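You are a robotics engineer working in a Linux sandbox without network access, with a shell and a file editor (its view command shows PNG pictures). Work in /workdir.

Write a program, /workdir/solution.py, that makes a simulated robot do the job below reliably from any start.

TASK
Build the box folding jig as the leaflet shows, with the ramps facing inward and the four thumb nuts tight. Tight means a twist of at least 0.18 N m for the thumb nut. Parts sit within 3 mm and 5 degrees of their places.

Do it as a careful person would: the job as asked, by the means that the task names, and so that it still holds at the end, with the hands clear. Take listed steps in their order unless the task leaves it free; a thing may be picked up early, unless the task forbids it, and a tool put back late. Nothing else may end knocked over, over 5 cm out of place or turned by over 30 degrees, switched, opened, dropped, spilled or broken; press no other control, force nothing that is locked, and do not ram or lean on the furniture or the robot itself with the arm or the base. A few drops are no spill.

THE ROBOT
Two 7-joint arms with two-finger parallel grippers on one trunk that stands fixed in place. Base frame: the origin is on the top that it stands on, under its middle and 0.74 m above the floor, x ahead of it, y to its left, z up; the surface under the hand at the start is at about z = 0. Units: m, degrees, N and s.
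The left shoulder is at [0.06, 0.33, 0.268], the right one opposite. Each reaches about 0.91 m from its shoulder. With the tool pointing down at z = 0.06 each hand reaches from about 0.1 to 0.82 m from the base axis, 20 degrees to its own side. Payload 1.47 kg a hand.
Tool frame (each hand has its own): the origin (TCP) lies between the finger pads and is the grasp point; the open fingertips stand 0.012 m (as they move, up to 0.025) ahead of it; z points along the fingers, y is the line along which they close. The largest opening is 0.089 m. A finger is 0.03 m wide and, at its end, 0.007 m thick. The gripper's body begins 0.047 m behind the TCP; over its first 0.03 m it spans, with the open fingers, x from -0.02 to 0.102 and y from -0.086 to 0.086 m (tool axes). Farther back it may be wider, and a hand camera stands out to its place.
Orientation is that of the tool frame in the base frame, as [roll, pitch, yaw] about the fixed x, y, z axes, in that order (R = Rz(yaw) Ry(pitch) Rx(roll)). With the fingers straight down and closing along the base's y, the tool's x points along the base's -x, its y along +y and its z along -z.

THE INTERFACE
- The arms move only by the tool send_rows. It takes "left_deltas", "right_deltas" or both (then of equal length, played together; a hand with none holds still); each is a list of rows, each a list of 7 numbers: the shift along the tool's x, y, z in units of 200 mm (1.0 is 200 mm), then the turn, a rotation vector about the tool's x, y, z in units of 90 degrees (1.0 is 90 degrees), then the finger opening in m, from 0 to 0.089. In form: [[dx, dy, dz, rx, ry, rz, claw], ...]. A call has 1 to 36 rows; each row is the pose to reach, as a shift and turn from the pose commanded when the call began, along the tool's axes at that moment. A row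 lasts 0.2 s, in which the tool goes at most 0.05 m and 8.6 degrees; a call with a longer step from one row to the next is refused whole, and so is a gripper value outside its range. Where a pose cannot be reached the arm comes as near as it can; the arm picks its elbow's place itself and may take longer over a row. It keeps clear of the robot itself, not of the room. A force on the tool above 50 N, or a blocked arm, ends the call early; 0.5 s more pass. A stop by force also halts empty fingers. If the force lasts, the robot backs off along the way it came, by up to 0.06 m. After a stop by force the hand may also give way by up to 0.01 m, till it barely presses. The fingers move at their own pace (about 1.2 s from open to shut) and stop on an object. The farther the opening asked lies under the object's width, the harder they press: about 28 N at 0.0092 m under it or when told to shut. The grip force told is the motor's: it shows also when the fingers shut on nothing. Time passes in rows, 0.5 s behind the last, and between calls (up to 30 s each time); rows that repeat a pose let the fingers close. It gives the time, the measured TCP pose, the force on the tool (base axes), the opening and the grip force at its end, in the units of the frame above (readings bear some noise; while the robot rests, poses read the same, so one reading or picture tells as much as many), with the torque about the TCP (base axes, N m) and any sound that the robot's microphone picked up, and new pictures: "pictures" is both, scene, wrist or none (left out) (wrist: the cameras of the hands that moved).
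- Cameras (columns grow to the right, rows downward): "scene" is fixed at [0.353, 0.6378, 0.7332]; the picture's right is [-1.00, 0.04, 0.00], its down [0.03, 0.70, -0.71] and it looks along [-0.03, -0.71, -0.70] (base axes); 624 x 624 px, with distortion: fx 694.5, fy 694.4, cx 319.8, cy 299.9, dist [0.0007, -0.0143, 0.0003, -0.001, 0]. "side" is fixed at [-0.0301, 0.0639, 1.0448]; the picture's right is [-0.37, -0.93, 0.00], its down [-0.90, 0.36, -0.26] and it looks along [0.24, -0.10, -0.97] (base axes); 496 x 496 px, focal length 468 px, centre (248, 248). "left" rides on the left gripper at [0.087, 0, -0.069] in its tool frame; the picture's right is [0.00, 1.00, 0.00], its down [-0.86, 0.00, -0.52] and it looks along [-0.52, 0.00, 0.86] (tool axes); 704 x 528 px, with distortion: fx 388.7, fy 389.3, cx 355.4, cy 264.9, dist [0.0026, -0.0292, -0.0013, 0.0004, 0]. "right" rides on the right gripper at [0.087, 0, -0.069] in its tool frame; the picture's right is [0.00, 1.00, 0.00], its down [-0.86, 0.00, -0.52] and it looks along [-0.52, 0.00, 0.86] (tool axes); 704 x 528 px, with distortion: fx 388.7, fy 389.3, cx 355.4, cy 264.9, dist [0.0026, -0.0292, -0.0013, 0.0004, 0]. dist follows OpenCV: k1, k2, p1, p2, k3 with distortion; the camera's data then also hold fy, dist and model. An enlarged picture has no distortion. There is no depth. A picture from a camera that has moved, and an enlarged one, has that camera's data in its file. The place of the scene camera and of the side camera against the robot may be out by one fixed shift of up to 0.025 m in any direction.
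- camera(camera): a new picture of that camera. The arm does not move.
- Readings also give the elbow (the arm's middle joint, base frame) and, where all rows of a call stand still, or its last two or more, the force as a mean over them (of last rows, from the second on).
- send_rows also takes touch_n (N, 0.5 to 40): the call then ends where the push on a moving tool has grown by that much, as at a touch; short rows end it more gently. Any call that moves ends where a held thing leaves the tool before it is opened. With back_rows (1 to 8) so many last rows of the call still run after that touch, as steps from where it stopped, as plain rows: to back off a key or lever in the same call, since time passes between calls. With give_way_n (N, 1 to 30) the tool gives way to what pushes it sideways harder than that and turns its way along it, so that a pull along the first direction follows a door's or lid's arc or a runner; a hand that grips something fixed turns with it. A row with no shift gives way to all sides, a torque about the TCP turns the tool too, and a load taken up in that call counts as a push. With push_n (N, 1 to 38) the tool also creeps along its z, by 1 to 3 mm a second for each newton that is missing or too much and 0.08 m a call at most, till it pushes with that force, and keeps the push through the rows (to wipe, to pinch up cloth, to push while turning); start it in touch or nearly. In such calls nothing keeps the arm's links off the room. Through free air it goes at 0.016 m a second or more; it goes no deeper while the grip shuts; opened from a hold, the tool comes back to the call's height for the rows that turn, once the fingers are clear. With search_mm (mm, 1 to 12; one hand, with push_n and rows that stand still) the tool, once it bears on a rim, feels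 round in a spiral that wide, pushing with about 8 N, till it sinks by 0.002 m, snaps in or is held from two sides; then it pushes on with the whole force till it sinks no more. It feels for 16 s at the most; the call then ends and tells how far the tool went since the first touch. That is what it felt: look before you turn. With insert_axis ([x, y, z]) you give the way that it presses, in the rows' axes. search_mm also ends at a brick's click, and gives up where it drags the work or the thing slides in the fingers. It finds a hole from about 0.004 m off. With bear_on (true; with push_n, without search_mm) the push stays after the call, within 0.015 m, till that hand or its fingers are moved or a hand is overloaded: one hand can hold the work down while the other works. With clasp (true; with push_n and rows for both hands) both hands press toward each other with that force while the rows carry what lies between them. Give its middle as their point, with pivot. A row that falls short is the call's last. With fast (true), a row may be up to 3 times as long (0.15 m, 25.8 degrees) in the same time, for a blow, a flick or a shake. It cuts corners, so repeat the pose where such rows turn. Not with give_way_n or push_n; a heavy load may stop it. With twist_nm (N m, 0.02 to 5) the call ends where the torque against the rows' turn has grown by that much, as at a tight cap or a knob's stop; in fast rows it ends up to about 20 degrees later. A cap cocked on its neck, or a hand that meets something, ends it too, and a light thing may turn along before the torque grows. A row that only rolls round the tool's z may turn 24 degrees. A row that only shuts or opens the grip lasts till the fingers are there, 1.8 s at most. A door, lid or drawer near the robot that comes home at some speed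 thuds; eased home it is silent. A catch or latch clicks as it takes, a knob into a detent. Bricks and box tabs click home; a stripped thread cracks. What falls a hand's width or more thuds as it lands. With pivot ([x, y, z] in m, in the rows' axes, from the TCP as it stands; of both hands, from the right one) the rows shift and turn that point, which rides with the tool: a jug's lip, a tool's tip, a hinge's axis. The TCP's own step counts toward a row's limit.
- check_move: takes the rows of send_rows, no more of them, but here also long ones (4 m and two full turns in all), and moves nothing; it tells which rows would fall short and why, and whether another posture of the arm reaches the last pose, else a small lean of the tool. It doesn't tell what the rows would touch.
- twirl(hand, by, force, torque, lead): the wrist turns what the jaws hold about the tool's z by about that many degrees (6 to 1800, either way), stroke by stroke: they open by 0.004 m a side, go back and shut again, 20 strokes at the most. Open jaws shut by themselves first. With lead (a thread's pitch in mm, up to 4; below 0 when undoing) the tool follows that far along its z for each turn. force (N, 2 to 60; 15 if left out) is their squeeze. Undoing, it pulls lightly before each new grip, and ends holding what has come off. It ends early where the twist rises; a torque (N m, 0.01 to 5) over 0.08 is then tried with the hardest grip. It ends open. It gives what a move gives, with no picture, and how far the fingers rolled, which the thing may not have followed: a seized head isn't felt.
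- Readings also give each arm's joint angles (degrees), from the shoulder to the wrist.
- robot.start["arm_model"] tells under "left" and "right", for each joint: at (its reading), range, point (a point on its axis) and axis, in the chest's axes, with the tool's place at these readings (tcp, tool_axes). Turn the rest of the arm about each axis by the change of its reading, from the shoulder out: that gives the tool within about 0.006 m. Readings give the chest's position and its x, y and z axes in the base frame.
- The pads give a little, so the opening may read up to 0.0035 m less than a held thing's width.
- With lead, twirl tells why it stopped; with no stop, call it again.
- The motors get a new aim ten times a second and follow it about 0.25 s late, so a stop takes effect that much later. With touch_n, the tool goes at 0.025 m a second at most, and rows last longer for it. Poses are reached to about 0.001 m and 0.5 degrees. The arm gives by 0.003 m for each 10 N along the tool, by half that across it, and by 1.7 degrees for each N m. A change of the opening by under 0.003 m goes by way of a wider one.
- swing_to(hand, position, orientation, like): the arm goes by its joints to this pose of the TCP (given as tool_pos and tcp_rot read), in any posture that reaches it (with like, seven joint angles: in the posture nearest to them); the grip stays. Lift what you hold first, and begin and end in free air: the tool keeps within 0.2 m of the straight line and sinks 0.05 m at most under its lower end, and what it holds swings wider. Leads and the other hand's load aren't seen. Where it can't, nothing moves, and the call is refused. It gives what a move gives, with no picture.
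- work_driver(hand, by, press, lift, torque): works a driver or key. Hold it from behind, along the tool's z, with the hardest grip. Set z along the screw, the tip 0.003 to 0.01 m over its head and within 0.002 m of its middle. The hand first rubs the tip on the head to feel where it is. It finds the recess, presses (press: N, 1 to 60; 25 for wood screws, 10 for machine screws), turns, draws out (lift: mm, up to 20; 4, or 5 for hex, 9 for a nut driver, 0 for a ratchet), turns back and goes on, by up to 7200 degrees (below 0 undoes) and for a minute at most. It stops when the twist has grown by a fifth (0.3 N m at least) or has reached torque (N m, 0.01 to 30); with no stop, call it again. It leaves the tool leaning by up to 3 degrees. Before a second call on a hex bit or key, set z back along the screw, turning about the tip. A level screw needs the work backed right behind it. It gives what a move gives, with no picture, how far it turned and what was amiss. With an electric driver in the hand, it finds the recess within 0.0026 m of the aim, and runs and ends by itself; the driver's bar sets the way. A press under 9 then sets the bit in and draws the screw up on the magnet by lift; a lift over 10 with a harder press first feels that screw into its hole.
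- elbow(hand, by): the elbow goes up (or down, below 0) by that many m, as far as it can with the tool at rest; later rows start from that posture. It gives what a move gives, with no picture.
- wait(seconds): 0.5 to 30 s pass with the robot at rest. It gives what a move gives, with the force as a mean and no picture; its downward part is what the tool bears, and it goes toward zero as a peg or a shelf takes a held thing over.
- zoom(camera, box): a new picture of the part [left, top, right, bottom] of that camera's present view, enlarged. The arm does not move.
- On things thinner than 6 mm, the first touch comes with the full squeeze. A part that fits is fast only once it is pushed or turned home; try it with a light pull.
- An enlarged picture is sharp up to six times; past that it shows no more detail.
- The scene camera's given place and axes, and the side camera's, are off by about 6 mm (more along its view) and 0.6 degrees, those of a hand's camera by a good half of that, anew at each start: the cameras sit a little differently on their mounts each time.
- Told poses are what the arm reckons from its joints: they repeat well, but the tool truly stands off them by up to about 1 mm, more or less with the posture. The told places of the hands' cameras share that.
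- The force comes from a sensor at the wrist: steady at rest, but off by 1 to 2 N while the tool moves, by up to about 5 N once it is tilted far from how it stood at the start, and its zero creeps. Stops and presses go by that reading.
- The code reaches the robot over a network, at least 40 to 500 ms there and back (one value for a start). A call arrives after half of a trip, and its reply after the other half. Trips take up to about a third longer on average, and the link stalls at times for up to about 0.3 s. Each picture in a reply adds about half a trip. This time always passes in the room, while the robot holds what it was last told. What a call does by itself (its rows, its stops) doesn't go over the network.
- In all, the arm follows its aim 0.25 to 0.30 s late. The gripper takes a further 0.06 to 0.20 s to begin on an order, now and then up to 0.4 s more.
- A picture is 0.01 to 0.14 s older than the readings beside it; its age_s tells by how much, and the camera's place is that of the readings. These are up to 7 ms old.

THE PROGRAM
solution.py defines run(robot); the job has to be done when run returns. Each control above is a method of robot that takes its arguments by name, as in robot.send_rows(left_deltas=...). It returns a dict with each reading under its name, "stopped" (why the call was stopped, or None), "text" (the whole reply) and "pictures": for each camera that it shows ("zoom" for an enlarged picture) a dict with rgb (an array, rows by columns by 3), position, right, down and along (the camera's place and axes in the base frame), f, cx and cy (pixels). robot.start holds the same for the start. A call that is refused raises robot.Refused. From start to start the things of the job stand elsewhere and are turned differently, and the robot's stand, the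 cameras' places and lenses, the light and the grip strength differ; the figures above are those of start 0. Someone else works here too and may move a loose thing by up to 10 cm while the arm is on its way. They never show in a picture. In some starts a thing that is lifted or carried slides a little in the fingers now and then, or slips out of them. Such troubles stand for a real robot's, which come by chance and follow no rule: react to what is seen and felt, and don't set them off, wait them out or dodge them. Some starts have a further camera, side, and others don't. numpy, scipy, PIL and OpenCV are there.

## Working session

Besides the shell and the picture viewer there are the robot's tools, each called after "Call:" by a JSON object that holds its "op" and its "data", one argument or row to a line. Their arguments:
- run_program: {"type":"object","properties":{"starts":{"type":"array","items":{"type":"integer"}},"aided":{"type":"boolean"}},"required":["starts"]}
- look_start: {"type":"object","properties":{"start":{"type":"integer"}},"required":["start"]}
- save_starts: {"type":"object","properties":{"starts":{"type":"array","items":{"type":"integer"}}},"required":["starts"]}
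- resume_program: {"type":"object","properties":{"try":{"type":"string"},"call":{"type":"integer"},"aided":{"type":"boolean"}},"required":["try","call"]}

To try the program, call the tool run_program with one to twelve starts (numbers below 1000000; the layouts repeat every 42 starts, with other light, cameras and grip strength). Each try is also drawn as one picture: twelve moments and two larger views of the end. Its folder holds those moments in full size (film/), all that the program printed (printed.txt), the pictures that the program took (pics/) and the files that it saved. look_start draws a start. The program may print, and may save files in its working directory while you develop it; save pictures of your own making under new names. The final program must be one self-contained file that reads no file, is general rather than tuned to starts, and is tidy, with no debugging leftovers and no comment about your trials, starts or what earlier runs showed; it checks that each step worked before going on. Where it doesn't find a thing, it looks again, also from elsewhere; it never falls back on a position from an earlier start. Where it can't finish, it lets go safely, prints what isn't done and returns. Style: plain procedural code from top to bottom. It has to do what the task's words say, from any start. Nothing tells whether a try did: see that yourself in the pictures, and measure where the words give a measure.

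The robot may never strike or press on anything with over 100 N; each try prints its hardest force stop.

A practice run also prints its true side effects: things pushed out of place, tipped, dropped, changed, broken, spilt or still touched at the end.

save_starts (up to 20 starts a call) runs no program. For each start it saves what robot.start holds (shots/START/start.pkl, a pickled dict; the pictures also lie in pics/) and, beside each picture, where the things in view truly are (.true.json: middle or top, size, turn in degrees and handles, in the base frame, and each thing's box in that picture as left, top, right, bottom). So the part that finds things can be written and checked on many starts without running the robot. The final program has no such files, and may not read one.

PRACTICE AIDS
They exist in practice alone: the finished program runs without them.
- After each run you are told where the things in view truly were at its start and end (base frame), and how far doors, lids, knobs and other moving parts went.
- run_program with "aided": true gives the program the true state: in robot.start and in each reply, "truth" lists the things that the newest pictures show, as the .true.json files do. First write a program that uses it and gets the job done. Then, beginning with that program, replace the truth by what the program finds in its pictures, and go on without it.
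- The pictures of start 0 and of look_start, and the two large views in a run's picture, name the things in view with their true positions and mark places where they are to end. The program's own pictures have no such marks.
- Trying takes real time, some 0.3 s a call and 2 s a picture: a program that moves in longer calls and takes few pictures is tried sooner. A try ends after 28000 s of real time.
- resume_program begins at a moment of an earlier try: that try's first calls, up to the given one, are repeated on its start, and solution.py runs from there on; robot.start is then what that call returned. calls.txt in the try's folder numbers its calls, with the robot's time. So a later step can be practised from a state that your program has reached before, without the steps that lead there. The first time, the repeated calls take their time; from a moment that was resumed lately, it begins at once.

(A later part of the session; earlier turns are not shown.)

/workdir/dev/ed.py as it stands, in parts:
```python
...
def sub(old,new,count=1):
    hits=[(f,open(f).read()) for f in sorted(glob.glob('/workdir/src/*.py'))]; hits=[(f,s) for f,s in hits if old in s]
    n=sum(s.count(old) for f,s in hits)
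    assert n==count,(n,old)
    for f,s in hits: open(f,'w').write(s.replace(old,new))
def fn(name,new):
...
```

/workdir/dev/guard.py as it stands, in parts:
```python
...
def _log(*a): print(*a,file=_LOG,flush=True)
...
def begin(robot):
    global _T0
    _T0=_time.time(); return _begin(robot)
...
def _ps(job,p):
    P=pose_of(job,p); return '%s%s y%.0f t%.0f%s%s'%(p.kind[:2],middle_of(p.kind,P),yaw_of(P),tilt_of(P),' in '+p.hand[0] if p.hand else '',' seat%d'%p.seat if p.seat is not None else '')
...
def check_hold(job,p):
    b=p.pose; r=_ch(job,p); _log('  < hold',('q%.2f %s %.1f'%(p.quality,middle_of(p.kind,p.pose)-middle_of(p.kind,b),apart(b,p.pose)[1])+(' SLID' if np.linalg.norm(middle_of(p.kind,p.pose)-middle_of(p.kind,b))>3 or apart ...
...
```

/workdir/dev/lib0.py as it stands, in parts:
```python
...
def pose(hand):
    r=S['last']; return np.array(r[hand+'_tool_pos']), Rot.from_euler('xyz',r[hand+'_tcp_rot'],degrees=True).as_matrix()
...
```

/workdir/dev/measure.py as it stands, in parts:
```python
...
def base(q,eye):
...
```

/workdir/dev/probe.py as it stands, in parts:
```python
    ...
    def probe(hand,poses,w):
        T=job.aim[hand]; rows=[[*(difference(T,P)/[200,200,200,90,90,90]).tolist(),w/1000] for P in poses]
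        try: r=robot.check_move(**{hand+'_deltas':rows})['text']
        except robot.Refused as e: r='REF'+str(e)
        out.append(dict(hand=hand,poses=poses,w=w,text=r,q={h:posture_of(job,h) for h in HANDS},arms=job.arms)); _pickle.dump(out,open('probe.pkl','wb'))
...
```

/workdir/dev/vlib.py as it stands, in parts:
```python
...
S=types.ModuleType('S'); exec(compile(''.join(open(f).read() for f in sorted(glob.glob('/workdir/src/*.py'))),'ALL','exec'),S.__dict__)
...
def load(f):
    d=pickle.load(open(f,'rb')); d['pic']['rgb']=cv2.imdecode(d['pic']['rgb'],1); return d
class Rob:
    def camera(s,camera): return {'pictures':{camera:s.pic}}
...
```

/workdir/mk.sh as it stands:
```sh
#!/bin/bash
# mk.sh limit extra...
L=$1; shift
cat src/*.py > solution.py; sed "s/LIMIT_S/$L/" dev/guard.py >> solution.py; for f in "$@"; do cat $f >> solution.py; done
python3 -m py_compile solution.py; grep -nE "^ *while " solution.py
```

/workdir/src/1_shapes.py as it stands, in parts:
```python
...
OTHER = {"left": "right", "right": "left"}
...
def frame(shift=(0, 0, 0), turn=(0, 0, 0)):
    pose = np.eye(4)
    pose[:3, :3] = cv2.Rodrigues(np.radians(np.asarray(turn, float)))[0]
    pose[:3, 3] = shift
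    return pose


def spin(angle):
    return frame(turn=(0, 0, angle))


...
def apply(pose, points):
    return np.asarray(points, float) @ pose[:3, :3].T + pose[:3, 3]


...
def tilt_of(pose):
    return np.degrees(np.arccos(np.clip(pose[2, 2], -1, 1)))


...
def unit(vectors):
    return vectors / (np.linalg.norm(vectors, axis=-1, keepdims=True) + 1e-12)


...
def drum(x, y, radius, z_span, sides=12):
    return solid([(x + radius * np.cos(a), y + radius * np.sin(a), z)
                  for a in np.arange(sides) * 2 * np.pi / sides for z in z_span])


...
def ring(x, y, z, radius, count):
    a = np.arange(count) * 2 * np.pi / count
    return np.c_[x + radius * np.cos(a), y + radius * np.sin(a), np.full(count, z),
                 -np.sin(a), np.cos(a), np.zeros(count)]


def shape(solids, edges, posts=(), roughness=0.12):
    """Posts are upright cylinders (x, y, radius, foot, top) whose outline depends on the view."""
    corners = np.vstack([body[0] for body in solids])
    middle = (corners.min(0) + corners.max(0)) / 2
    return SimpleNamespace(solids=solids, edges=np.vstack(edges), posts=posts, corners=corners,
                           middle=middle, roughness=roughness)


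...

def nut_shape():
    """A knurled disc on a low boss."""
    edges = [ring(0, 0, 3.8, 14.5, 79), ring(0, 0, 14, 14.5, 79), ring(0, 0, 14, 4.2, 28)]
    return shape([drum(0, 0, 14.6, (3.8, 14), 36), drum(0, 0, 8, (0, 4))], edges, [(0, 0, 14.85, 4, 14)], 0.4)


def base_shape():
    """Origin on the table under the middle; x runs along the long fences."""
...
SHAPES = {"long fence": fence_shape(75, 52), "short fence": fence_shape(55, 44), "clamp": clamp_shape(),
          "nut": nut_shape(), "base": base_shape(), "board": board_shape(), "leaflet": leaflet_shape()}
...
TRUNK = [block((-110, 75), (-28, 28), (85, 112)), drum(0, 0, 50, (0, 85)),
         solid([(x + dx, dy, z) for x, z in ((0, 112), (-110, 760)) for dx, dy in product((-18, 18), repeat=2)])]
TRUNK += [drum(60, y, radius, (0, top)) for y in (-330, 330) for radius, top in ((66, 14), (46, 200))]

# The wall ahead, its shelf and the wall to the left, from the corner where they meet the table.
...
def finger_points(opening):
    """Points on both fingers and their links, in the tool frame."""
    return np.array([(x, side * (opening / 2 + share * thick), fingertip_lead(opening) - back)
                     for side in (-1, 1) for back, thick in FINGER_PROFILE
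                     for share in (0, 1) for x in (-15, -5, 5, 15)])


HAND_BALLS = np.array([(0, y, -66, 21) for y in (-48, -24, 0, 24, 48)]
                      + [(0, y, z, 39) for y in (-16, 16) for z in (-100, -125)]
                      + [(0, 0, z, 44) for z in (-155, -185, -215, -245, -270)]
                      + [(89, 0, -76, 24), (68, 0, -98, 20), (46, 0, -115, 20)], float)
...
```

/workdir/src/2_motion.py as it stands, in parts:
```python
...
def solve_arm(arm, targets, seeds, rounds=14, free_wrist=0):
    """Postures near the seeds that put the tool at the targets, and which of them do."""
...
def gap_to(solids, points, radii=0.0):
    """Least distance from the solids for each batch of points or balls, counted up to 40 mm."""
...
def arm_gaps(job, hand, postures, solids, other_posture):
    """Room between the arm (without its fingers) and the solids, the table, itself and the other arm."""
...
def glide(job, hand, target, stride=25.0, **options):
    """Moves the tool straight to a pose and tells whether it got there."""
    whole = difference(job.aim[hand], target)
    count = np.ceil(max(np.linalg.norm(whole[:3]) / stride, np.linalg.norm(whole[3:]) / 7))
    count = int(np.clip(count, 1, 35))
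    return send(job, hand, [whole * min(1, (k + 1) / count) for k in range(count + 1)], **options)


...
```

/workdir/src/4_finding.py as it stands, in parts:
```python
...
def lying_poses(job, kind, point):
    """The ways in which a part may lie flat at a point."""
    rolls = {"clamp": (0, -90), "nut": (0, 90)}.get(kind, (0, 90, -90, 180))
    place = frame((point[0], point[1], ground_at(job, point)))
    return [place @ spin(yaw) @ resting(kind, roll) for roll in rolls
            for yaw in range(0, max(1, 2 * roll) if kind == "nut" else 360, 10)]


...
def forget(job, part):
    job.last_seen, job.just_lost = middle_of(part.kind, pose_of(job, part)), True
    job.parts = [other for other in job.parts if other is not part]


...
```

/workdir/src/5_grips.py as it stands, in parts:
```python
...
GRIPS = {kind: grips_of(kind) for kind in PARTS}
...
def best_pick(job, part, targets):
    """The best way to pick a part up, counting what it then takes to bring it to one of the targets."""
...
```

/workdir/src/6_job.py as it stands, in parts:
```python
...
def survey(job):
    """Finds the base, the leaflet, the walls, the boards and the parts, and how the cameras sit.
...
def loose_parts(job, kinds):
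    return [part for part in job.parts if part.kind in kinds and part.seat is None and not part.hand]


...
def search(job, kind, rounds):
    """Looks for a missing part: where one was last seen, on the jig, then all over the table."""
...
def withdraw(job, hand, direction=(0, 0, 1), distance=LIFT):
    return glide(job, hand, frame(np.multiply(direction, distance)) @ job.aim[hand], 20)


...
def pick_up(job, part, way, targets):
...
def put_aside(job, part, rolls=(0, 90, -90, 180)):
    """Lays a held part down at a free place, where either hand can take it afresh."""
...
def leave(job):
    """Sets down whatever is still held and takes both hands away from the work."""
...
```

```bash
cd /workdir && cat src/5_grips.py; cat dev/probe.py; cat dev/ev.sh; cat dev/sh.sh; cat dev/ed.py; cat dev/vlib.py
```

```text
# ---------------------------------------------------------------- choosing grips

LIFT = 70.0


def grip_places(kind):
    """Where a part can be held: a frame (y across the part, z toward the hand), the width there,
    how far the fingers may reach past it, how far they may lean, and a cost."""
    if kind == "nut":
        return [(frame((0, 0, 7)), 29.5, (4.7, 1.5, -2.5), 45, 0)]
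    if kind == "clamp":
        return [(frame((-5.3, -5.3, 6), (0, 0, -45)), 48.5, (4, 1), 0, 0)] + [
            (spin(yaw) @ frame((-31, 0, 6)), 24, (4, 1), 45, 3) for yaw in (0, 90)]
    body, _, height = SHAPES[kind].solids[1][0].max(0)
    places = []
    for x in (0, 13 - body, body - 13):
        places += [(frame((x, 0, 24)), 30, (11, -2), 45, abs(x) / 12),
                   (frame((x, 0, 12), (180, 0, 0)), 30, (11,), 45, abs(x) / 12)]
        places += [(frame((x, 0, height / 2), (roll, 0, 0)), height, (12.5, 5.5), 30, abs(x) / 12)
                   for roll in (90, -90)]
    return places


def grips_of(kind):
    """Poses of the tool in a part's frame."""
    grips = []
    for place, width, depths, most, cost in grip_places(kind):
        for lean, depth, facing in product(range(-most, most + 1, 15), depths, (0, 180)):
            aside, angle = np.clip(lean / 4, -10, 10), np.radians(abs(lean))
            beyond = (depth - (15 - abs(aside)) * np.sin(angle)) / np.cos(angle)
            pose = (place @ spin(facing) @ POINT_DOWN @ frame(turn=(0, lean, 0))
                    @ frame((aside, 0, beyond - fingertip_lead(width))))
            room = min(gap_to(SHAPES[kind].solids, spread([pose], finger_points(width + 8)))[0],
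                       gap_to(SHAPES[kind].solids, spread([pose], HAND_BALLS[:, :3]), HAND_BALLS[:, 3])[0] - 4)
            if room > 2:
                grips.append(SimpleNamespace(pose=pose, width=width, upright=place[2, 2] > 0.9,
                                             cost=cost + abs(lean) / 10 + 2 * depths.index(depth) ** 2))
    return grips


GRIPS = {kind: grips_of(kind) for kind in PARTS}


def present_grip(part):
    return SimpleNamespace(pose=inverse(part.pose), width=part.width, cost=0)


def ways(job, hand, part, poses, grips, spares):
    """The ways, cheapest first, in which a hand can come down on a part in one of these poses with
    one of these grips, with the fingers open by one of the spares more than the part is wide."""
    found, solids = [], obstacles(job, part)
    twins = [spin(yaw) for yaw in range(0, 360, 15 if part.kind == "nut" else 360)]
    for (index, pose), twin, grip in product(enumerate(poses), twins, grips):
        tool = pose @ twin @ grip.pose
        if tool[2, 2] < -0.62 and abs(tool[2, 1]) < 0.62:
            misses = sum(np.less(apart(tool, missed), (6, 12)).all() for missed in job.missed)
            up = unit((0, 0, 1) - tool[2, 1] * tool[:3, 1])
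            found += [SimpleNamespace(hand=hand, index=index, pose=pose @ twin, grip=grip, tool=tool, up=up,
                                      entry=frame(LIFT * up) @ tool, opening=grip.width + spare,
                                      cost=grip.cost + 6 * (1 + tool[2, 2]) + (spares[0] - spare) / 6 + 3 * misses)
                      for spare in spares]
    fingers = {opening: finger_points(opening) for opening in {size for way in found for size in (way.opening, way.grip.width)}}
    clear = []
    for first in range(0, len(found), 200):
        batch = found[first:first + 200]
        shut = np.array([apply(way.tool, fingers[way.grip.width]) for way in batch])
        wide = np.array([apply(way.tool, fingers[way.opening]) for way in batch])
        ups = np.array([way.up for way in batch])[:, None]
        below = np.minimum(gap_to(solids, np.hstack([shut, wide])), shut[..., 2].min(1))
        beside = gap_to(solids, np.hstack([wide + rise * ups for rise in (4, 20, 40)]))
        for way, low, side in zip(batch, below, beside):
            way.cost += 6 * max(0, 1 - side / 5.5) ** 2
            if low > 0.6 and side > 1.2:
                clear.append(way)
    clear.sort(key=lambda way: way.cost)
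    good = []
    for first in range(0, len(clear), 120):
        batch = clear[first:first + 120]
        costs, postures = reach_options(job, hand, [way.entry for way in batch], [way.tool for way in batch], solids)
        for way, cost, posture in zip(batch, costs, postures):
            way.cost, way.posture = way.cost + cost, posture
        good += [way for way in batch if way.cost < 60]
        if len(good) > 30:
            break
    return sorted(good, key=lambda way: way.cost)


def second_grips(kind, grip):
    """Upright grips, the best first, that the other hand can take while this grip holds."""
    first = np.vstack([apply(grip.pose, finger_points(grip.width + 10)), apply(grip.pose, HAND_BALLS[:, :3])])
    radii = np.r_[np.zeros(len(first) - len(HAND_BALLS)), HAND_BALLS[:, 3]]
    rated = []
    for other in GRIPS[kind]:
        if other.upright:
            second = apply(other.pose, np.vstack([finger_points(other.width + 20), HAND_BALLS[:, :3]]))
            bodies = ball_gap(first[None, radii > 0], radii[radii > 0], second[None, radii > 0], radii[radii > 0])[0]
            if bodies > 15 and ball_gap(first[None], radii, second[None], radii)[0] > 8:
                rated.append((other.cost + max(0, 45 - bodies) / 5, other))
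    return sorted(rated, key=lambda entry: entry[0])


def best_pick(job, part, targets):
    """The best way to pick a part up, counting what it then takes to bring it to one of the targets."""
    choices = []
    for hand in HANDS:
        picks = {id(way.grip): way for way in reversed(ways(job, hand, part, [part.pose], GRIPS[part.kind], (16, 8)))}
        grips = [way.grip for way in picks.values()]
        puts = {id(way.grip): way.cost for way in reversed(ways(job, hand, part, targets, grips, (7,)))}
        for key, way in picks.items():
            passes = [] if way.grip.upright else second_grips(part.kind, way.grip)
            way.cost += min(puts.get(key, 25 if way.grip.upright else 50), 25 + passes[0][0] if passes else 50)
            choices.append(way)
    return min(choices, key=lambda way: way.cost, default=None)


def free_places(job, part, roll):
    """Poses in which a part can lie flat and free between the arms, the best first."""
    poses = np.array([frame((x, y, ground_at(job, (x, y))), (0, 0, yaw)) @ resting(part.kind, roll)
                      for x, y in [job.base[:2, 3], *product(range(200, 500, 40), range(-360, 361, 40))]
                      for yaw in yaw_of(job.base) + np.arange(0, 360, 45)])
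    points = spread(poses, SHAPES[part.kind].edges[::3, :3])
    middles = points.mean(1, keepdims=True)
    even = np.ptp(ground_at(job, points + 10 * unit(points - middles)), axis=1) < 1
    points[..., 2] = points[..., 2].min(1, keepdims=True) + 5
    upright = [body for body in obstacles(job, part) if body[0][:, 2].max() > BOARD_TOP + 1]
    room = np.where(points[:, 0, 2] > DECK,
                    gap_to([body for body in upright if body[0][:, 2].max() > DECK], points), gap_to(upright, points))
    costs = np.linalg.norm(middles[:, 0, :2] - (320, 0), axis=1) - 6 * room
    return [poses[k] for k in costs.argsort() if even[k] and room[k] > 12][:32]
def run(robot):
    job=begin(robot); job.corner=[680,610,0]; out=[]
    def probe(hand,poses,w):
        T=job.aim[hand]; rows=[[*(difference(T,P)/[200,200,200,90,90,90]).tolist(),w/1000] for P in poses]
        try: r=robot.check_move(**{hand+'_deltas':rows})['text']
        except robot.Refused as e: r='REF'+str(e)
        out.append(dict(hand=hand,poses=poses,w=w,text=r,q={h:posture_of(job,h) for h in HANDS},arms=job.arms)); _pickle.dump(out,open('probe.pkl','wb'))
    park(job,'right')
    def go(hand,P):
        c,q=reach_options(job,hand,[P],[P],obstacles(job)); return c[0]<100 and travel(job,hand,q[0],P)
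    for w in (45,89):
      set_claw(job,'left',w)
      for lean,yaw in ((30,0),(45,0),(-45,180),(30,60)):
        R=spin(yaw)@POINT_DOWN@frame(turn=(0,-lean,0))
        if go('left',frame((260,-330,130))@R):
            for z in (30,100): probe('left',[frame((x,-330,z))@R for x in range(230,100,-5)],w)
    park(job,'left')
    for w in (45,89):
      set_claw(job,'right',w)
      for lean,yaw in ((0,0),(0,90),(0,180),(15,0),(30,0),(45,0)):
        R=spin(yaw)@POINT_DOWN@frame(turn=(0,-lean,0))
        if go('right',frame((215,-330,110))@R):
            for z in (30,100): probe('right',[frame((x,-330,z))@R for x in range(215,100,-5)],w)
#!/bin/bash
for r in "$@"; do echo "== $r"; grep -nE "SLIPPED|SLID|GONE|STUCK|NOT SEATED|NOTRAVEL|SEARCH|FAILED|CRASH|END|REFUSED|BUDGET|SQUARED|first touch|> put_aside|> hand_over" $r/log.txt | cut -c1-${W:-130}; done
#!/bin/bash
sed -n "$2p" runs/$1/log.txt | sed -E 's/stopped in row//; s/the force on the tool changed by as much as was asked.*/TOUCH/; s/ t=[0-9.]+//; s/ Tz [-0-9.]+//; s/ +\[[0-9./]+\]$//' | cut -c1-${W:-170}
import glob
def sub(old,new,count=1):
    hits=[(f,open(f).read()) for f in sorted(glob.glob('/workdir/src/*.py'))]; hits=[(f,s) for f,s in hits if old in s]
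    n=sum(s.count(old) for f,s in hits)
    assert n==count,(n,old)
    for f,s in hits: open(f,'w').write(s.replace(old,new))
def fn(name,new):
    for f in sorted(glob.glob('/workdir/src/*.py')):
        s=open(f).read(); a=s.find('\ndef %s('%name)
        if a>=0:
            b=s.find('\n\n\n',a+1); b=len(s)-1 if b<0 else b
            new=new.strip('\n')
            open(f,'w').write(s[:a+1]+new+s[b:] if new else s[:a-2]+s[b:]); return
    raise KeyError(name)
import sys,pickle,glob,json,time,types,cv2,numpy as np
np.set_printoptions(precision=2,suppress=True,linewidth=200)
S=types.ModuleType('S'); exec(compile(''.join(open(f).read() for f in sorted(glob.glob('/workdir/src/*.py'))),'ALL','exec'),S.__dict__)
KIND={'jig base':'base','long fence':'long fence','short fence':'short fence','corner clamp':'clamp','thumb nut':'nut','jig leaflet':'leaflet','clamp board':'board','fence board':'board'}
def load(f):
    d=pickle.load(open(f,'rb')); d['pic']['rgb']=cv2.imdecode(d['pic']['rgb'],1); return d
class Rob:
    def camera(s,camera): return {'pictures':{camera:s.pic}}
def job_of(d):
    job=types.SimpleNamespace(**d['job']); job.robot=Rob(); job.calls=0
    if not job.casts: job.casts={h:[] for h in S.HANDS}
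    if hasattr(job,'walls'): job.corner=[job.walls[0][0].min(0)[0],job.walls[1][0].min(0)[1],0] if job.walls else [690,610,0]
    for a in job.arms.values(): a.side=np.sign(a.axes[0,2])
    return job
def view_of(job,d):
    job.reading=d['job']['reading']; job.robot.pic=d['pic']; v=S.take_view(job,d['args']['camera']); v.truth=d['truth']; return v
def run_views(folder):
    ds=[load(f) for f in sorted(glob.glob(folder+'/v*.pkl'))]; job=job_of(ds[0]); vs=[view_of(job,d) for d in ds]
    T={}
    for d in ds:
        for t in d['truth'] or []: T[t['name'],tuple(t.get('centre',()))]=t
    return job,vs,[t for t in T.values() if t['name'] in KIND]
def tpose(t):
    k=KIND[t['name']]; P=S.frame(np.array(t['centre'])*1000,(0,0,t['yaw']))
    return P@S.frame(-S.SHAPES[k].middle)
def draw(job,v,things,scale=1,screens=[]):
    im=cv2.resize(v.rgb.clip(0,255).astype(np.uint8),None,fx=scale,fy=scale,interpolation=cv2.INTER_CUBIC if scale>1 else cv2.INTER_AREA)
    for k,P in things:
        e=S.visible_edges(job,v,k,P,screens)
        if len(e):
            for u in (S.project(job,v,S.apply(P,e[:,:3]))[0]+.5)*scale-.5: cv2.circle(im,(int(u[0]*16),int(u[1]*16)),10,(0,255,0),-1,cv2.LINE_AA,4)
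    return im
def mont(ims,cols,out):
    ims=list(ims)
    while len(ims)%cols: ims.append(np.zeros_like(ims[0]))
    cv2.imwrite(out,np.vstack([np.hstack(ims[i:i+cols]) for i in range(0,len(ims),cols)])[...,::-1])
def shot_views(n):
    r=Rob(); r.start=pickle.load(open(f'/workdir/shots/{n}/start.pkl','rb')); job=S.begin(r); vs=[]; T={}
    for h in S.HANDS: r.pic=r.start['pictures'][h]; vs.append(S.take_view(job,h))
    for f in glob.glob(f'/workdir/shots/{n}/pics/*.true.json'):
        for t in json.load(open(f))['things']: T[t['name'],tuple(t.get('centre',()))]=t
    return job,vs,[t for t in T.values() if t['name'] in KIND]
_tp=tpose
def tpose(t):
    if t['name']=='jig leaflet': return S.frame([t['centre'][0]*1000,t['centre'][1]*1000,0],(0,0,t['yaw']+90))@S.frame((-99.3,0,0))
    return _tp(t)@S.spin(90*('board' in t['name']))
```

```bash
cd /workdir && cat > dev/rprobe.py <<'E'
import sys; sys.path.insert(0,'dev')
from vlib import *
import re
out=pickle.load(open('runs/017_start14/probe.pkl','rb'))
print(out[0]['text'][:700])
for o in out:
    h=o['hand']; arm=o['arms'][h]; q=o['q'][h]; P=o['poses']
    m=re.search(r'[Rr]ows? (\d+)',o['text'])
    k=int(m.group(1))-1 if m else None
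    if k is None: print(h,o['w'],'ok',o['text'][:60]); continue
    T=P[k]
    f=S.apply(T,S.finger_points(o['w'])); hb=S.apply(T,S.HAND_BALLS[:,:3])
    df=np.hypot(f[:,0]-60,f[:,1]+330).min(); dh=(np.hypot(hb[:,0]-60,hb[:,1]+330)-S.HAND_BALLS[:,3]).min()
    print(h,o['w'],T[:3,3].round(),'z',T[:3,2].round(2),'x',T[:3,0].round(1),'fing %.0f hand %.0f'%(df,dh),re.sub(r'\s+',' ',o['text'][m.start():])[:110])
E
python3 dev/rprobe.py
```

```text
left hand would fall short: row 12, 13, 14, 15, 16, 17, 18, 19, 20, 21, 22, 23, 24, 25, 26 (row 12: the arm would meet the robot's body; short by 0.003 m and 0.0 degrees; no clear posture reaches the last pose from here)
left 45 [ 175. -330.   30.] z [-0.25 -0.43 -0.87] x [ 0.4  0.8 -0.5] fing 75 hand 83 row 12, 13, 14, 15, 16, 17, 18, 19, 20, 21, 22, 23, 24, 25, 26 (row 12: the arm would meet the robot's body; s
left 45 [ 175. -330.  100.] z [-0.25 -0.43 -0.87] x [ 0.4  0.8 -0.5] fing 75 hand 83 row 12, 13, 14, 15, 16, 17, 18, 19, 20, 21, 22, 23, 24, 25, 26 (row 12: the arm would meet the robot's body; s
left 89 [ 190. -330.   30.] z [-0.25 -0.43 -0.87] x [ 0.4  0.8 -0.5] fing 76 hand 96 row 9, 10, 11, 12, 13, 14, 15, 16, 17, 18, 19, 20, 21, 22, 23, 24, 25, 26 (row 9: the arm would meet the robot
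left 89 [ 185. -330.  100.] z [-0.25 -0.43 -0.87] x [ 0.4  0.8 -0.5] fing 72 hand 92 row 10, 11, 12, 13, 14, 15, 16, 17, 18, 19, 20, 21, 22, 23, 24, 25, 26 (row 10: the arm would meet the robot's
right 45 [ 185. -330.   30.] z [ 0. -0. -1.] x [1. 0. 0.] fing 112 hand 81 row 7, 8, 9, 10, 11, 12, 13, 14, 15, 16, 17, 18, 19, 20, 21, 22, 23 (row 7: the arm would meet the robot's bod
right 45 [ 175. -330.  100.] z [ 0. -0. -1.] x [1. 0. 0.] fing 102 hand 71 row 9, 10, 11, 12, 13, 14, 15, 16, 17, 18, 19, 20, 21, 22, 23 (row 9: the arm would meet the robot's body; sho
right 45 [ 215. -330.   30.] z [ 0. -0. -1.] x [0. 1. 0.] fing 91 hand 86 row 1, 2, 3, 4, 5, 6, 7, 8, 9, 10, 11, 12, 13, 14, 15, 16, 17, 18, 19, 20, 21, 22, 23 (row 1: the arm would me
right 45 [ 200. -330.  100.] z [ 0. -0. -1.] x [0. 1. 0.] fing 76 hand 71 row 4, 5, 6, 7, 8, 9, 10, 11, 12, 13, 14, 15, 16, 17, 18, 19, 20, 21, 22, 23 (row 4: the arm would meet the ro
right 45 [ 165. -330.   30.] z [-0.26 -0.   -0.97] x [ 1.  -0.  -0.3] fing 87 hand 93 row 11, 12, 13, 14, 15, 16, 17, 18, 19, 20, 21, 22, 23 (row 11: the arm would meet the robot's body; short by 
right 45 [ 155. -330.  100.] z [-0.26 -0.   -0.97] x [ 1.  -0.  -0.3] fing 78 hand 83 row 13, 14, 15, 16, 17, 18, 19, 20, 21, 22, 23 (row 13: the arm would meet the robot's body; short by 0.008 m 
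right 45 [ 150. -330.   30.] z [-0.5  -0.   -0.87] x [ 0.9 -0.  -0.5] fing 69 hand 102 row 14, 15, 16, 17, 18, 19, 20, 21, 22, 23 (row 14: the arm would meet the robot's body; short by 0.006 m and 
right 45 [ 160. -330.  100.] z [-0.5  -0.   -0.87] x [ 0.9 -0.  -0.5] fing 79 hand 112 row 12, 13, 14, 15, 16, 17, 18, 19, 20, 21, 22, 23 (row 12: the arm would meet the robot's body; short by 0.00
right 45 [ 155. -330.   30.] z [-0.71 -0.   -0.71] x [ 0.7 -0.  -0.7] fing 72 hand 121 row 13, 14, 15, 16, 17, 18, 19, 20, 21, 22, 23 (row 13: the arm would meet the robot's body; short by 0.004 m 
right 45 [ 160. -330.  100.] z [-0.71 -0.   -0.71] x [ 0.7 -0.  -0.7] fing 76 hand 126 row 12, 13, 14, 15, 16, 17, 18, 19, 20, 21, 22, 23 (row 12: the arm would meet the robot's body; short by 0.00
right 89 [ 185. -330.   30.] z [ 0. -0. -1.] x [1. 0. 0.] fing 119 hand 81 row 7, 8, 9, 10, 11, 12, 13, 14, 15, 16, 17, 18, 19, 20, 21, 22, 23 (row 7: the arm would meet the robot's bod
right 89 [ 175. -330.  100.] z [ 0. -0. -1.] x [1. 0. 0.] fing 109 hand 71 row 9, 10, 11, 12, 13, 14, 15, 16, 17, 18, 19, 20, 21, 22, 23 (row 9: the arm would meet the robot's body; sho
right 89 [ 215. -330.   30.] z [ 0. -0. -1.] x [0. 1. 0.] fing 69 hand 86 row 1, 2, 3, 4, 5, 6, 7, 8, 9, 10, 11, 12, 13, 14, 15, 16, 17, 18, 19, 20, 21, 22, 23 (row 1: the arm would me
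right 89 [ 215. -330.  100.] z [ 0. -0. -1.] x [0. 1. 0.] fing 69 hand 86 row 1, 2, 3, 4, 5, 6, 7, 8, 9, 10, 11, 12, 13, 14, 15, 16, 17, 18, 19, 20, 21, 22, 23 (row 1: the arm would me
right 89 [ 165. -330.   30.] z [-0.26 -0.   -0.97] x [ 1.  -0.  -0.3] fing 98 hand 93 row 11, 12, 13, 14, 15, 16, 17, 18, 19, 20, 21, 22, 23 (row 11: the arm would meet the robot's body; short by 
right 89 [ 155. -330.  100.] z [-0.26 -0.   -0.97] x [ 1.  -0.  -0.3] fing 89 hand 83 row 13, 14, 15, 16, 17, 18, 19, 20, 21, 22, 23 (row 13: the arm would meet the robot's body; short by 0.008 m 
right 89 [ 140. -330.   30.] z [-0.5  -0.   -0.87] x [ 0.9 -0.  -0.5] fing 76 hand 92 row 16, 17, 18, 19, 20, 21, 22, 23 (row 16: the arm would meet the robot's body; short by 0.003 m and 0.0 degr
right 89 [ 130. -330.  100.] z [-0.5  -0.   -0.87] x [ 0.9 -0.  -0.5] fing 68 hand 82 row 18, 19, 20, 21, 22, 23 (row 18: the arm would meet the robot's body; short by 0.007 m and 0.0 degrees; no 
right 89 [ 140. -330.   30.] z [-0.71 -0.   -0.71] x [ 0.7 -0.  -0.7] fing 75 hand 106 row 16, 17, 18, 19, 20, 21, 22, 23 (row 16: the arm would meet the robot's body; short by 0.006 m and 0.0 degr
right 89 [ 130. -330.  100.] z [-0.71 -0.   -0.71] x [ 0.7 -0.  -0.7] fing 68 hand 96 row 18, 19, 20, 21, 22, 23 (row 18: the arm would meet the robot's body; short by 0.007 m and 0.0 degrees; no 
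```

```bash
cd /workdir && cat > dev/rprobe.py <<'E'
import sys; sys.path.insert(0,'dev')
from vlib import *
import re
out=pickle.load(open('runs/017_start14/probe.pkl','rb'))
for o in out:
    h=o['hand']; arm=o['arms'][h]; q=o['q'][h]; P=o['poses']
    m=re.search(r'[Rr]ows? (\d+)',o['text'])
    k=int(m.group(1))-1 if m else None
    for T in P[:k+1]: q=S.solve_arm(arm,[T],[q],30)[0][0]
    job=types.SimpleNamespace(arms=o['arms'])
    g=S.arm_gaps(job,h,q[None],[],o['q'][S.OTHER[h]])[:,0]
    f=S.apply(T,S.finger_points(o['w'])); df=np.hypot(f[:,0]-60,f[:,1]+330).min()
    if o['w']==45: print(h,o['w'],T[:3,3].round(),'fing %.0f'%df,q.round(),g[2:].round())
E
python3 dev/rprobe.py
```

```text
left 45 [ 175. -330.   30.] fing 75 [ 70.  43.   9.  97.  39.  23. 101.] [220. -14.]
left 45 [ 175. -330.  100.] fing 75 [ 71.  35.   7.  98.  35.  30. 107.] [220.   1.]
right 45 [ 185. -330.   30.] fing 112 [  71.  -23.  -51.  173.  141.  -28. -122.] [  5. 399.]
right 45 [ 175. -330.  100.] fing 102 [  63.  -44.  -37.  171.  148.  -52. -125.] [ -4. 390.]
right 45 [ 215. -330.   30.] fing 91 [ 37.  -6. -33. 162. 172. -22. 101.] [ 32. 407.]
right 45 [ 200. -330.  100.] fing 76 [ 20. -24. -14. 163. 171. -41. 103.] [ 12. 405.]
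right 45 [ 165. -330.   30.] fing 87 [ -49. -113.  100.  178.   85.  147.  -60.] [-76. 265.]
right 45 [ 155. -330.  100.] fing 78 [-47. -99.  57. 178.  46. 111. -48.] [-22. 204.]
right 45 [ 150. -330.   30.] fing 69 [-18. -25.  23. 178.  12.  56.  -9.] [ 17. 357.]
right 45 [ 160. -330.  100.] fing 79 [ -1. -40.   1. 172.   1.  77.  -0.] [ 47. 391.]
right 45 [ 155. -330.   30.] fing 72 [ -1.  -2.   1. 165.   0.  62.  -0.] [ 63. 390.]
right 45 [ 160. -330.  100.] fing 76 [ -1. -18.   1. 163.   0.  80.  -0.] [ 68. 389.]
```

```bash
cd /workdir && cat > /tmp/e.py <<'E'
import sys; sys.path.insert(0,'dev')
from ed import *
fn('nut_shape','''
def nut_shape():
    """A knurled disc on a low boss."""
    edges = [ring(0, 0, z, radius, count) for z, radius, count
             in ((14, 4.2, 28), (14, 14.5, 79), (3.8, 14.5, 79), (0, 8, 44), (0, 4.2, 28))]
    return shape([drum(0, 0, 14.6, (3.8, 14), 36), drum(0, 0, 8, (0, 4), 24)], edges, [(0, 0, 14.85, 4, 14)], 0.4)
''')
fn('grip_places','''
def grip_places(kind):
    """Where a part can be held: a frame (y across the part, z toward the hand), the width there,
    how far the fingers may reach past it, how they may lean, and a cost."""
    leans = range(-45, 46, 15)
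    if kind == "nut":
        return [(frame((0, 0, 7)), 29.5, (4.7, 1.5, -2.5), leans, 0),
                (frame((0, 0, 9), (180, 0, 0)), 29.5, (3.5,), (-45, 45), 0)]
    if kind == "clamp":
        return [(frame((-5.3, -5.3, 6), (0, 0, -45)), 48.5, (4, 1), (0,), 0)] + [
            (spin(yaw) @ frame((-31, 0, 6)), 24, (4, 1), leans, 3) for yaw in (0, 90)]
    body, _, height = SHAPES[kind].solids[1][0].max(0)
    places = []
    for x in (0, 13 - body, body - 13):
        places += [(frame((x, 0, 24)), 30, (11, -2), leans, abs(x) / 12),
                   (frame((x, 0, 12), (180, 0, 0)), 30, (11,), leans, abs(x) / 12)]
        places += [(frame((x, 0, height / 2), (roll, 0, 0)), height, (12.5, 5.5), leans[1:-1], abs(x) / 12)
                   for roll in (90, -90)]
    return places
''')
sub('''    for place, width, depths, most, cost in grip_places(kind):
        for lean, depth, facing in product(range(-most, most + 1, 15), depths, (0, 180)):''','''    for place, width, depths, leans, cost in grip_places(kind):
        for lean, depth, facing in product(leans, depths, (0, 180)):''')
sub('''    rolls = {"clamp": (0, -90), "nut": (0, 90)}.get(kind, (0, 90, -90, 180))''','''    rolls = {"clamp": (0, -90), "nut": (0, 90, 180)}.get(kind, (0, 90, -90, 180))''')
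sub('''            for yaw in range(0, max(1, 2 * roll) if kind == "nut" else 360, 10)]''','''            for yaw in range(0, 1 if kind == "nut" and roll != 90 else 360, 10)]''')
sub('''        for way, low, side in zip(batch, below, beside):
            way.cost += 6 * max(0, 1 - side / 5.5) ** 2
''','''        for way, low, side, own in zip(batch, below, beside, gap_to(COLUMNS, wide)):
            way.cost += 6 * max(0, 1 - side / 5.5) ** 2 + 25 * (own < 37)
''')
sub('''TRUNK += [drum(60, y, radius, (0, top)) for y in (-330, 330) for radius, top in ((66, 14), (46, 200))]
''','''COLUMNS = [drum(60, y, 46, (0, 200)) for y in (-330, 330)]
TRUNK += COLUMNS + [drum(60, y, 66, (0, 14)) for y in (-330, 330)]
''')
E
python3 /tmp/e.py; cat dev/notwirl.py; cat dev/cm.py; cat dev/feas.py; W=150 dev/ev.sh runs/016_* | grep -E "==|SLIPPED|SEARCH"
```

```text
def tighten(job,nut): nut.tight=True
import sys; sys.path.insert(0,'/workdir/dev')
from vlib import *
ims=[]; kind=sys.argv[1]
for a in sys.argv[2:]:
    fo,n=a.split(':'); d=load(f'runs/{fo}/v{int(n):04d}.pkl'); job=job_of(d); v=view_of(job,d)
    im=draw(job,v,[(p.kind,S.pose_of(job,p)) for p in job.parts if p.kind==kind]+([('base',job.base)] if kind=='base' else []))
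    m=S.colour_map(job,v,kind); ims+=[im,np.dstack([(127+127*m).astype(np.uint8)]*3)]
    print(np.median(job.casts[v.hand],0))
    for p in job.parts:
        if p.kind==kind:
            k=S.grown(S.paint(job,v,S.placed(S.SHAPES[kind].solids,S.pose_of(job,p))),-3)>0
            if k.any(): print(np.percentile(v.tones[k]-np.median(job.casts[v.hand],0),[10,30,50,70,90],axis=0).T)
mont(ims,2,'/tmp/o.png')
import sys; sys.path.insert(0,'/workdir/dev'); from vlib import *
def world(n):
    r=Rob(); r.start=pickle.load(open(f'/workdir/shots/{n}/start.pkl','rb')); job=S.begin(r); T={}
    for f in glob.glob(f'/workdir/shots/{n}/pics/*.true.json'):
        for t in json.load(open(f))['things']:
            if t['name'] in KIND: T[t['name'],tuple(t['centre'])]=t
    T=list(T.values()); job.corner=[692 if n in(13,17,34,35) else 742,670,0]
    for t in T:
        k=KIND[t['name']]
        if k=='base': job.base=tpose(t)
        if k=='leaflet': job.leaflet=S.placed(S.SHAPES[k].solids,tpose(t))
        if k=='board': job.boards+=S.placed(S.SHAPES[k].solids,tpose(t))
    for t in T:
        k=KIND[t['name']]
        if k in S.PARTS:
            P=tpose(t); c=np.array(t['centre'])*1000
            if t['tilt']>80: P=S.frame(c,(0,0,t['yaw']))@S.frame(turn=(90,0,0))@S.frame(-S.SHAPES[k].middle)
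            if t['tilt']%90>1:
                c2=S.tipped_poses(job,k,P)
                if c2: P=min(c2,key=lambda Q:abs(S.tilt_of(Q)-t['tilt']))
            else: P=S.levelled(job,k,P)
            job.parts.append(types.SimpleNamespace(kind=k,pose=P,hand=None,seat=None,tight=False,misses=0,quality=.8,views=[],tilt=t['tilt']))
    for h in S.HANDS: job.reading[h+'_joint angles']=S.PARK_POSTURE
    return job
if __name__=='__main__':
  for n in eval(sys.argv[1]):
    job=world(n); t0=time.time(); out=[]
    for k in S.PARTS:
        todo=S.loose_parts(job,[k])
        for p in todo+todo:
            if p.seat is not None: continue
            w=S.best_pick(job,p,S.seat_poses(job,k)); m=S.middle_of(k,p.pose).round().astype(int)
            if w is None: out.append('NOPICK %s %s t%d'%(k,m,p.tilt)); continue
            put=S.ways(job,w.hand,p,S.seat_poses(job,k),[w.grip],(7,)); note=''
            if not put:
                put=sorted(sum((S.ways(job,h,p,S.seat_poses(job,k),S.GRIPS[k],(7,)) for h in S.HANDS),[]),key=lambda w:w.cost); note='indirect' if put else 'NOSEAT %s'%S.seat_poses(job,k)[0][:2,3].round()
            if w.cost>11 or note: out.append('%s %s t%d %s c%.0f g%.0f %s'%(k[:2],m[:2],p.tilt,w.hand[0],w.cost,w.grip.cost,note))
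            p.seat=S.free_seats(job,k)[put[0].index if put else 0]; p.pose=S.SEATS[k][p.seat]
    print(n,len(job.parts),'%.0fs'%(time.time()-t0),'; '.join(out),flush=True)
== runs/016_start14
796:> find_base_again SEARCH ()
== runs/016_start2
686:  < hold SLIPPED
687:> search SEARCH ('nut',)
== runs/016_start22
125:  < hold SLIPPED
138:  < hold SLIPPED
139:> search SEARCH ('short fence',)
== runs/016_start4
592:> search SEARCH ('nut',)
```

```bash
cd /workdir && cat > dev/drop.py <<'E'
def _truth(job,names=('thumb nut',)):
    r=job.robot.camera(camera='scene')
    _log('TRUTH',[(t['name'][-5:],np.round(np.array(t['centre'])*1000).astype(int).tolist(),round(t['tilt'])) for t in r['truth'] if t['name'] in names])
def _known(job,kind): _log('KNOWN','; '.join(_ps(job,p)+' q%.2f'%p.quality for p in job.parts if p.kind==kind))
def _pick(job,p):
    for _ in range(3):
        if p.hand or all(p is not q for q in job.parts): break
        w=best_pick(job,p,[])
        if w is None: _log('NOPICK'); break
        pick_up(job,p,w,[])
    return bool(p.hand) and bool(check_hold(job,p))
def _run(robot):
    job=begin(robot); survey(job)
    NAME={'nut':'thumb nut','clamp':'corner clamp'}
    if abs(robot.start['left_tool_pos'][0]-0.4626)<0.0005:
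        p=min(loose_parts(job,['nut']),key=lambda p:np.linalg.norm(p.pose[:2,3]-(350,0))); full=GRIPS['nut']
        GRIPS['nut']=[g for g in full if g.upright and g.pose[2,2]>-0.72]
        if _pick(job,p): put_aside(job,p,(90,))
        _truth(job); GRIPS['nut']=[g for g in full if not g.upright]
        if _pick(job,p): put_aside(job,p,(180,))
        _truth(job); GRIPS['nut']=full
        forget(job,p); search(job,'nut',1); _known(job,'nut')
        for _ in range(2):
            p=min(loose_parts(job,['nut']),key=lambda q:-tilt_of(q.pose))
            if tilt_of(p.pose)>60 and _pick(job,p): put_aside(job,p)
            _truth(job); _known(job,'nut')
    else:
        for i,(kind,h) in enumerate([('nut',30),('nut',90),('nut',150),('nut',90),('clamp',90),('clamp',150),('short fence',90),('long fence',120)]):
            ps=loose_parts(job,[kind])
            if not ps: continue
            p=ps[0]
            if _pick(job,p):
                hand=p.hand; withdraw(job,hand,distance=h)
                d=unit(np.r_[job.base[:2,3]-job.aim[hand][:2,3],0])
                job.claw[hand]=p.width+6; glide(job,hand,frame(90*d)@job.aim[hand]@frame(turn=(0,15,0)),18)
                forget(job,p); search(job,kind,2); _known(job,kind); _truth(job,(NAME.get(kind,kind),))
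    leave(job)
E
./mk.sh 1100 dev/drop.py
```

```text
(no output)
```

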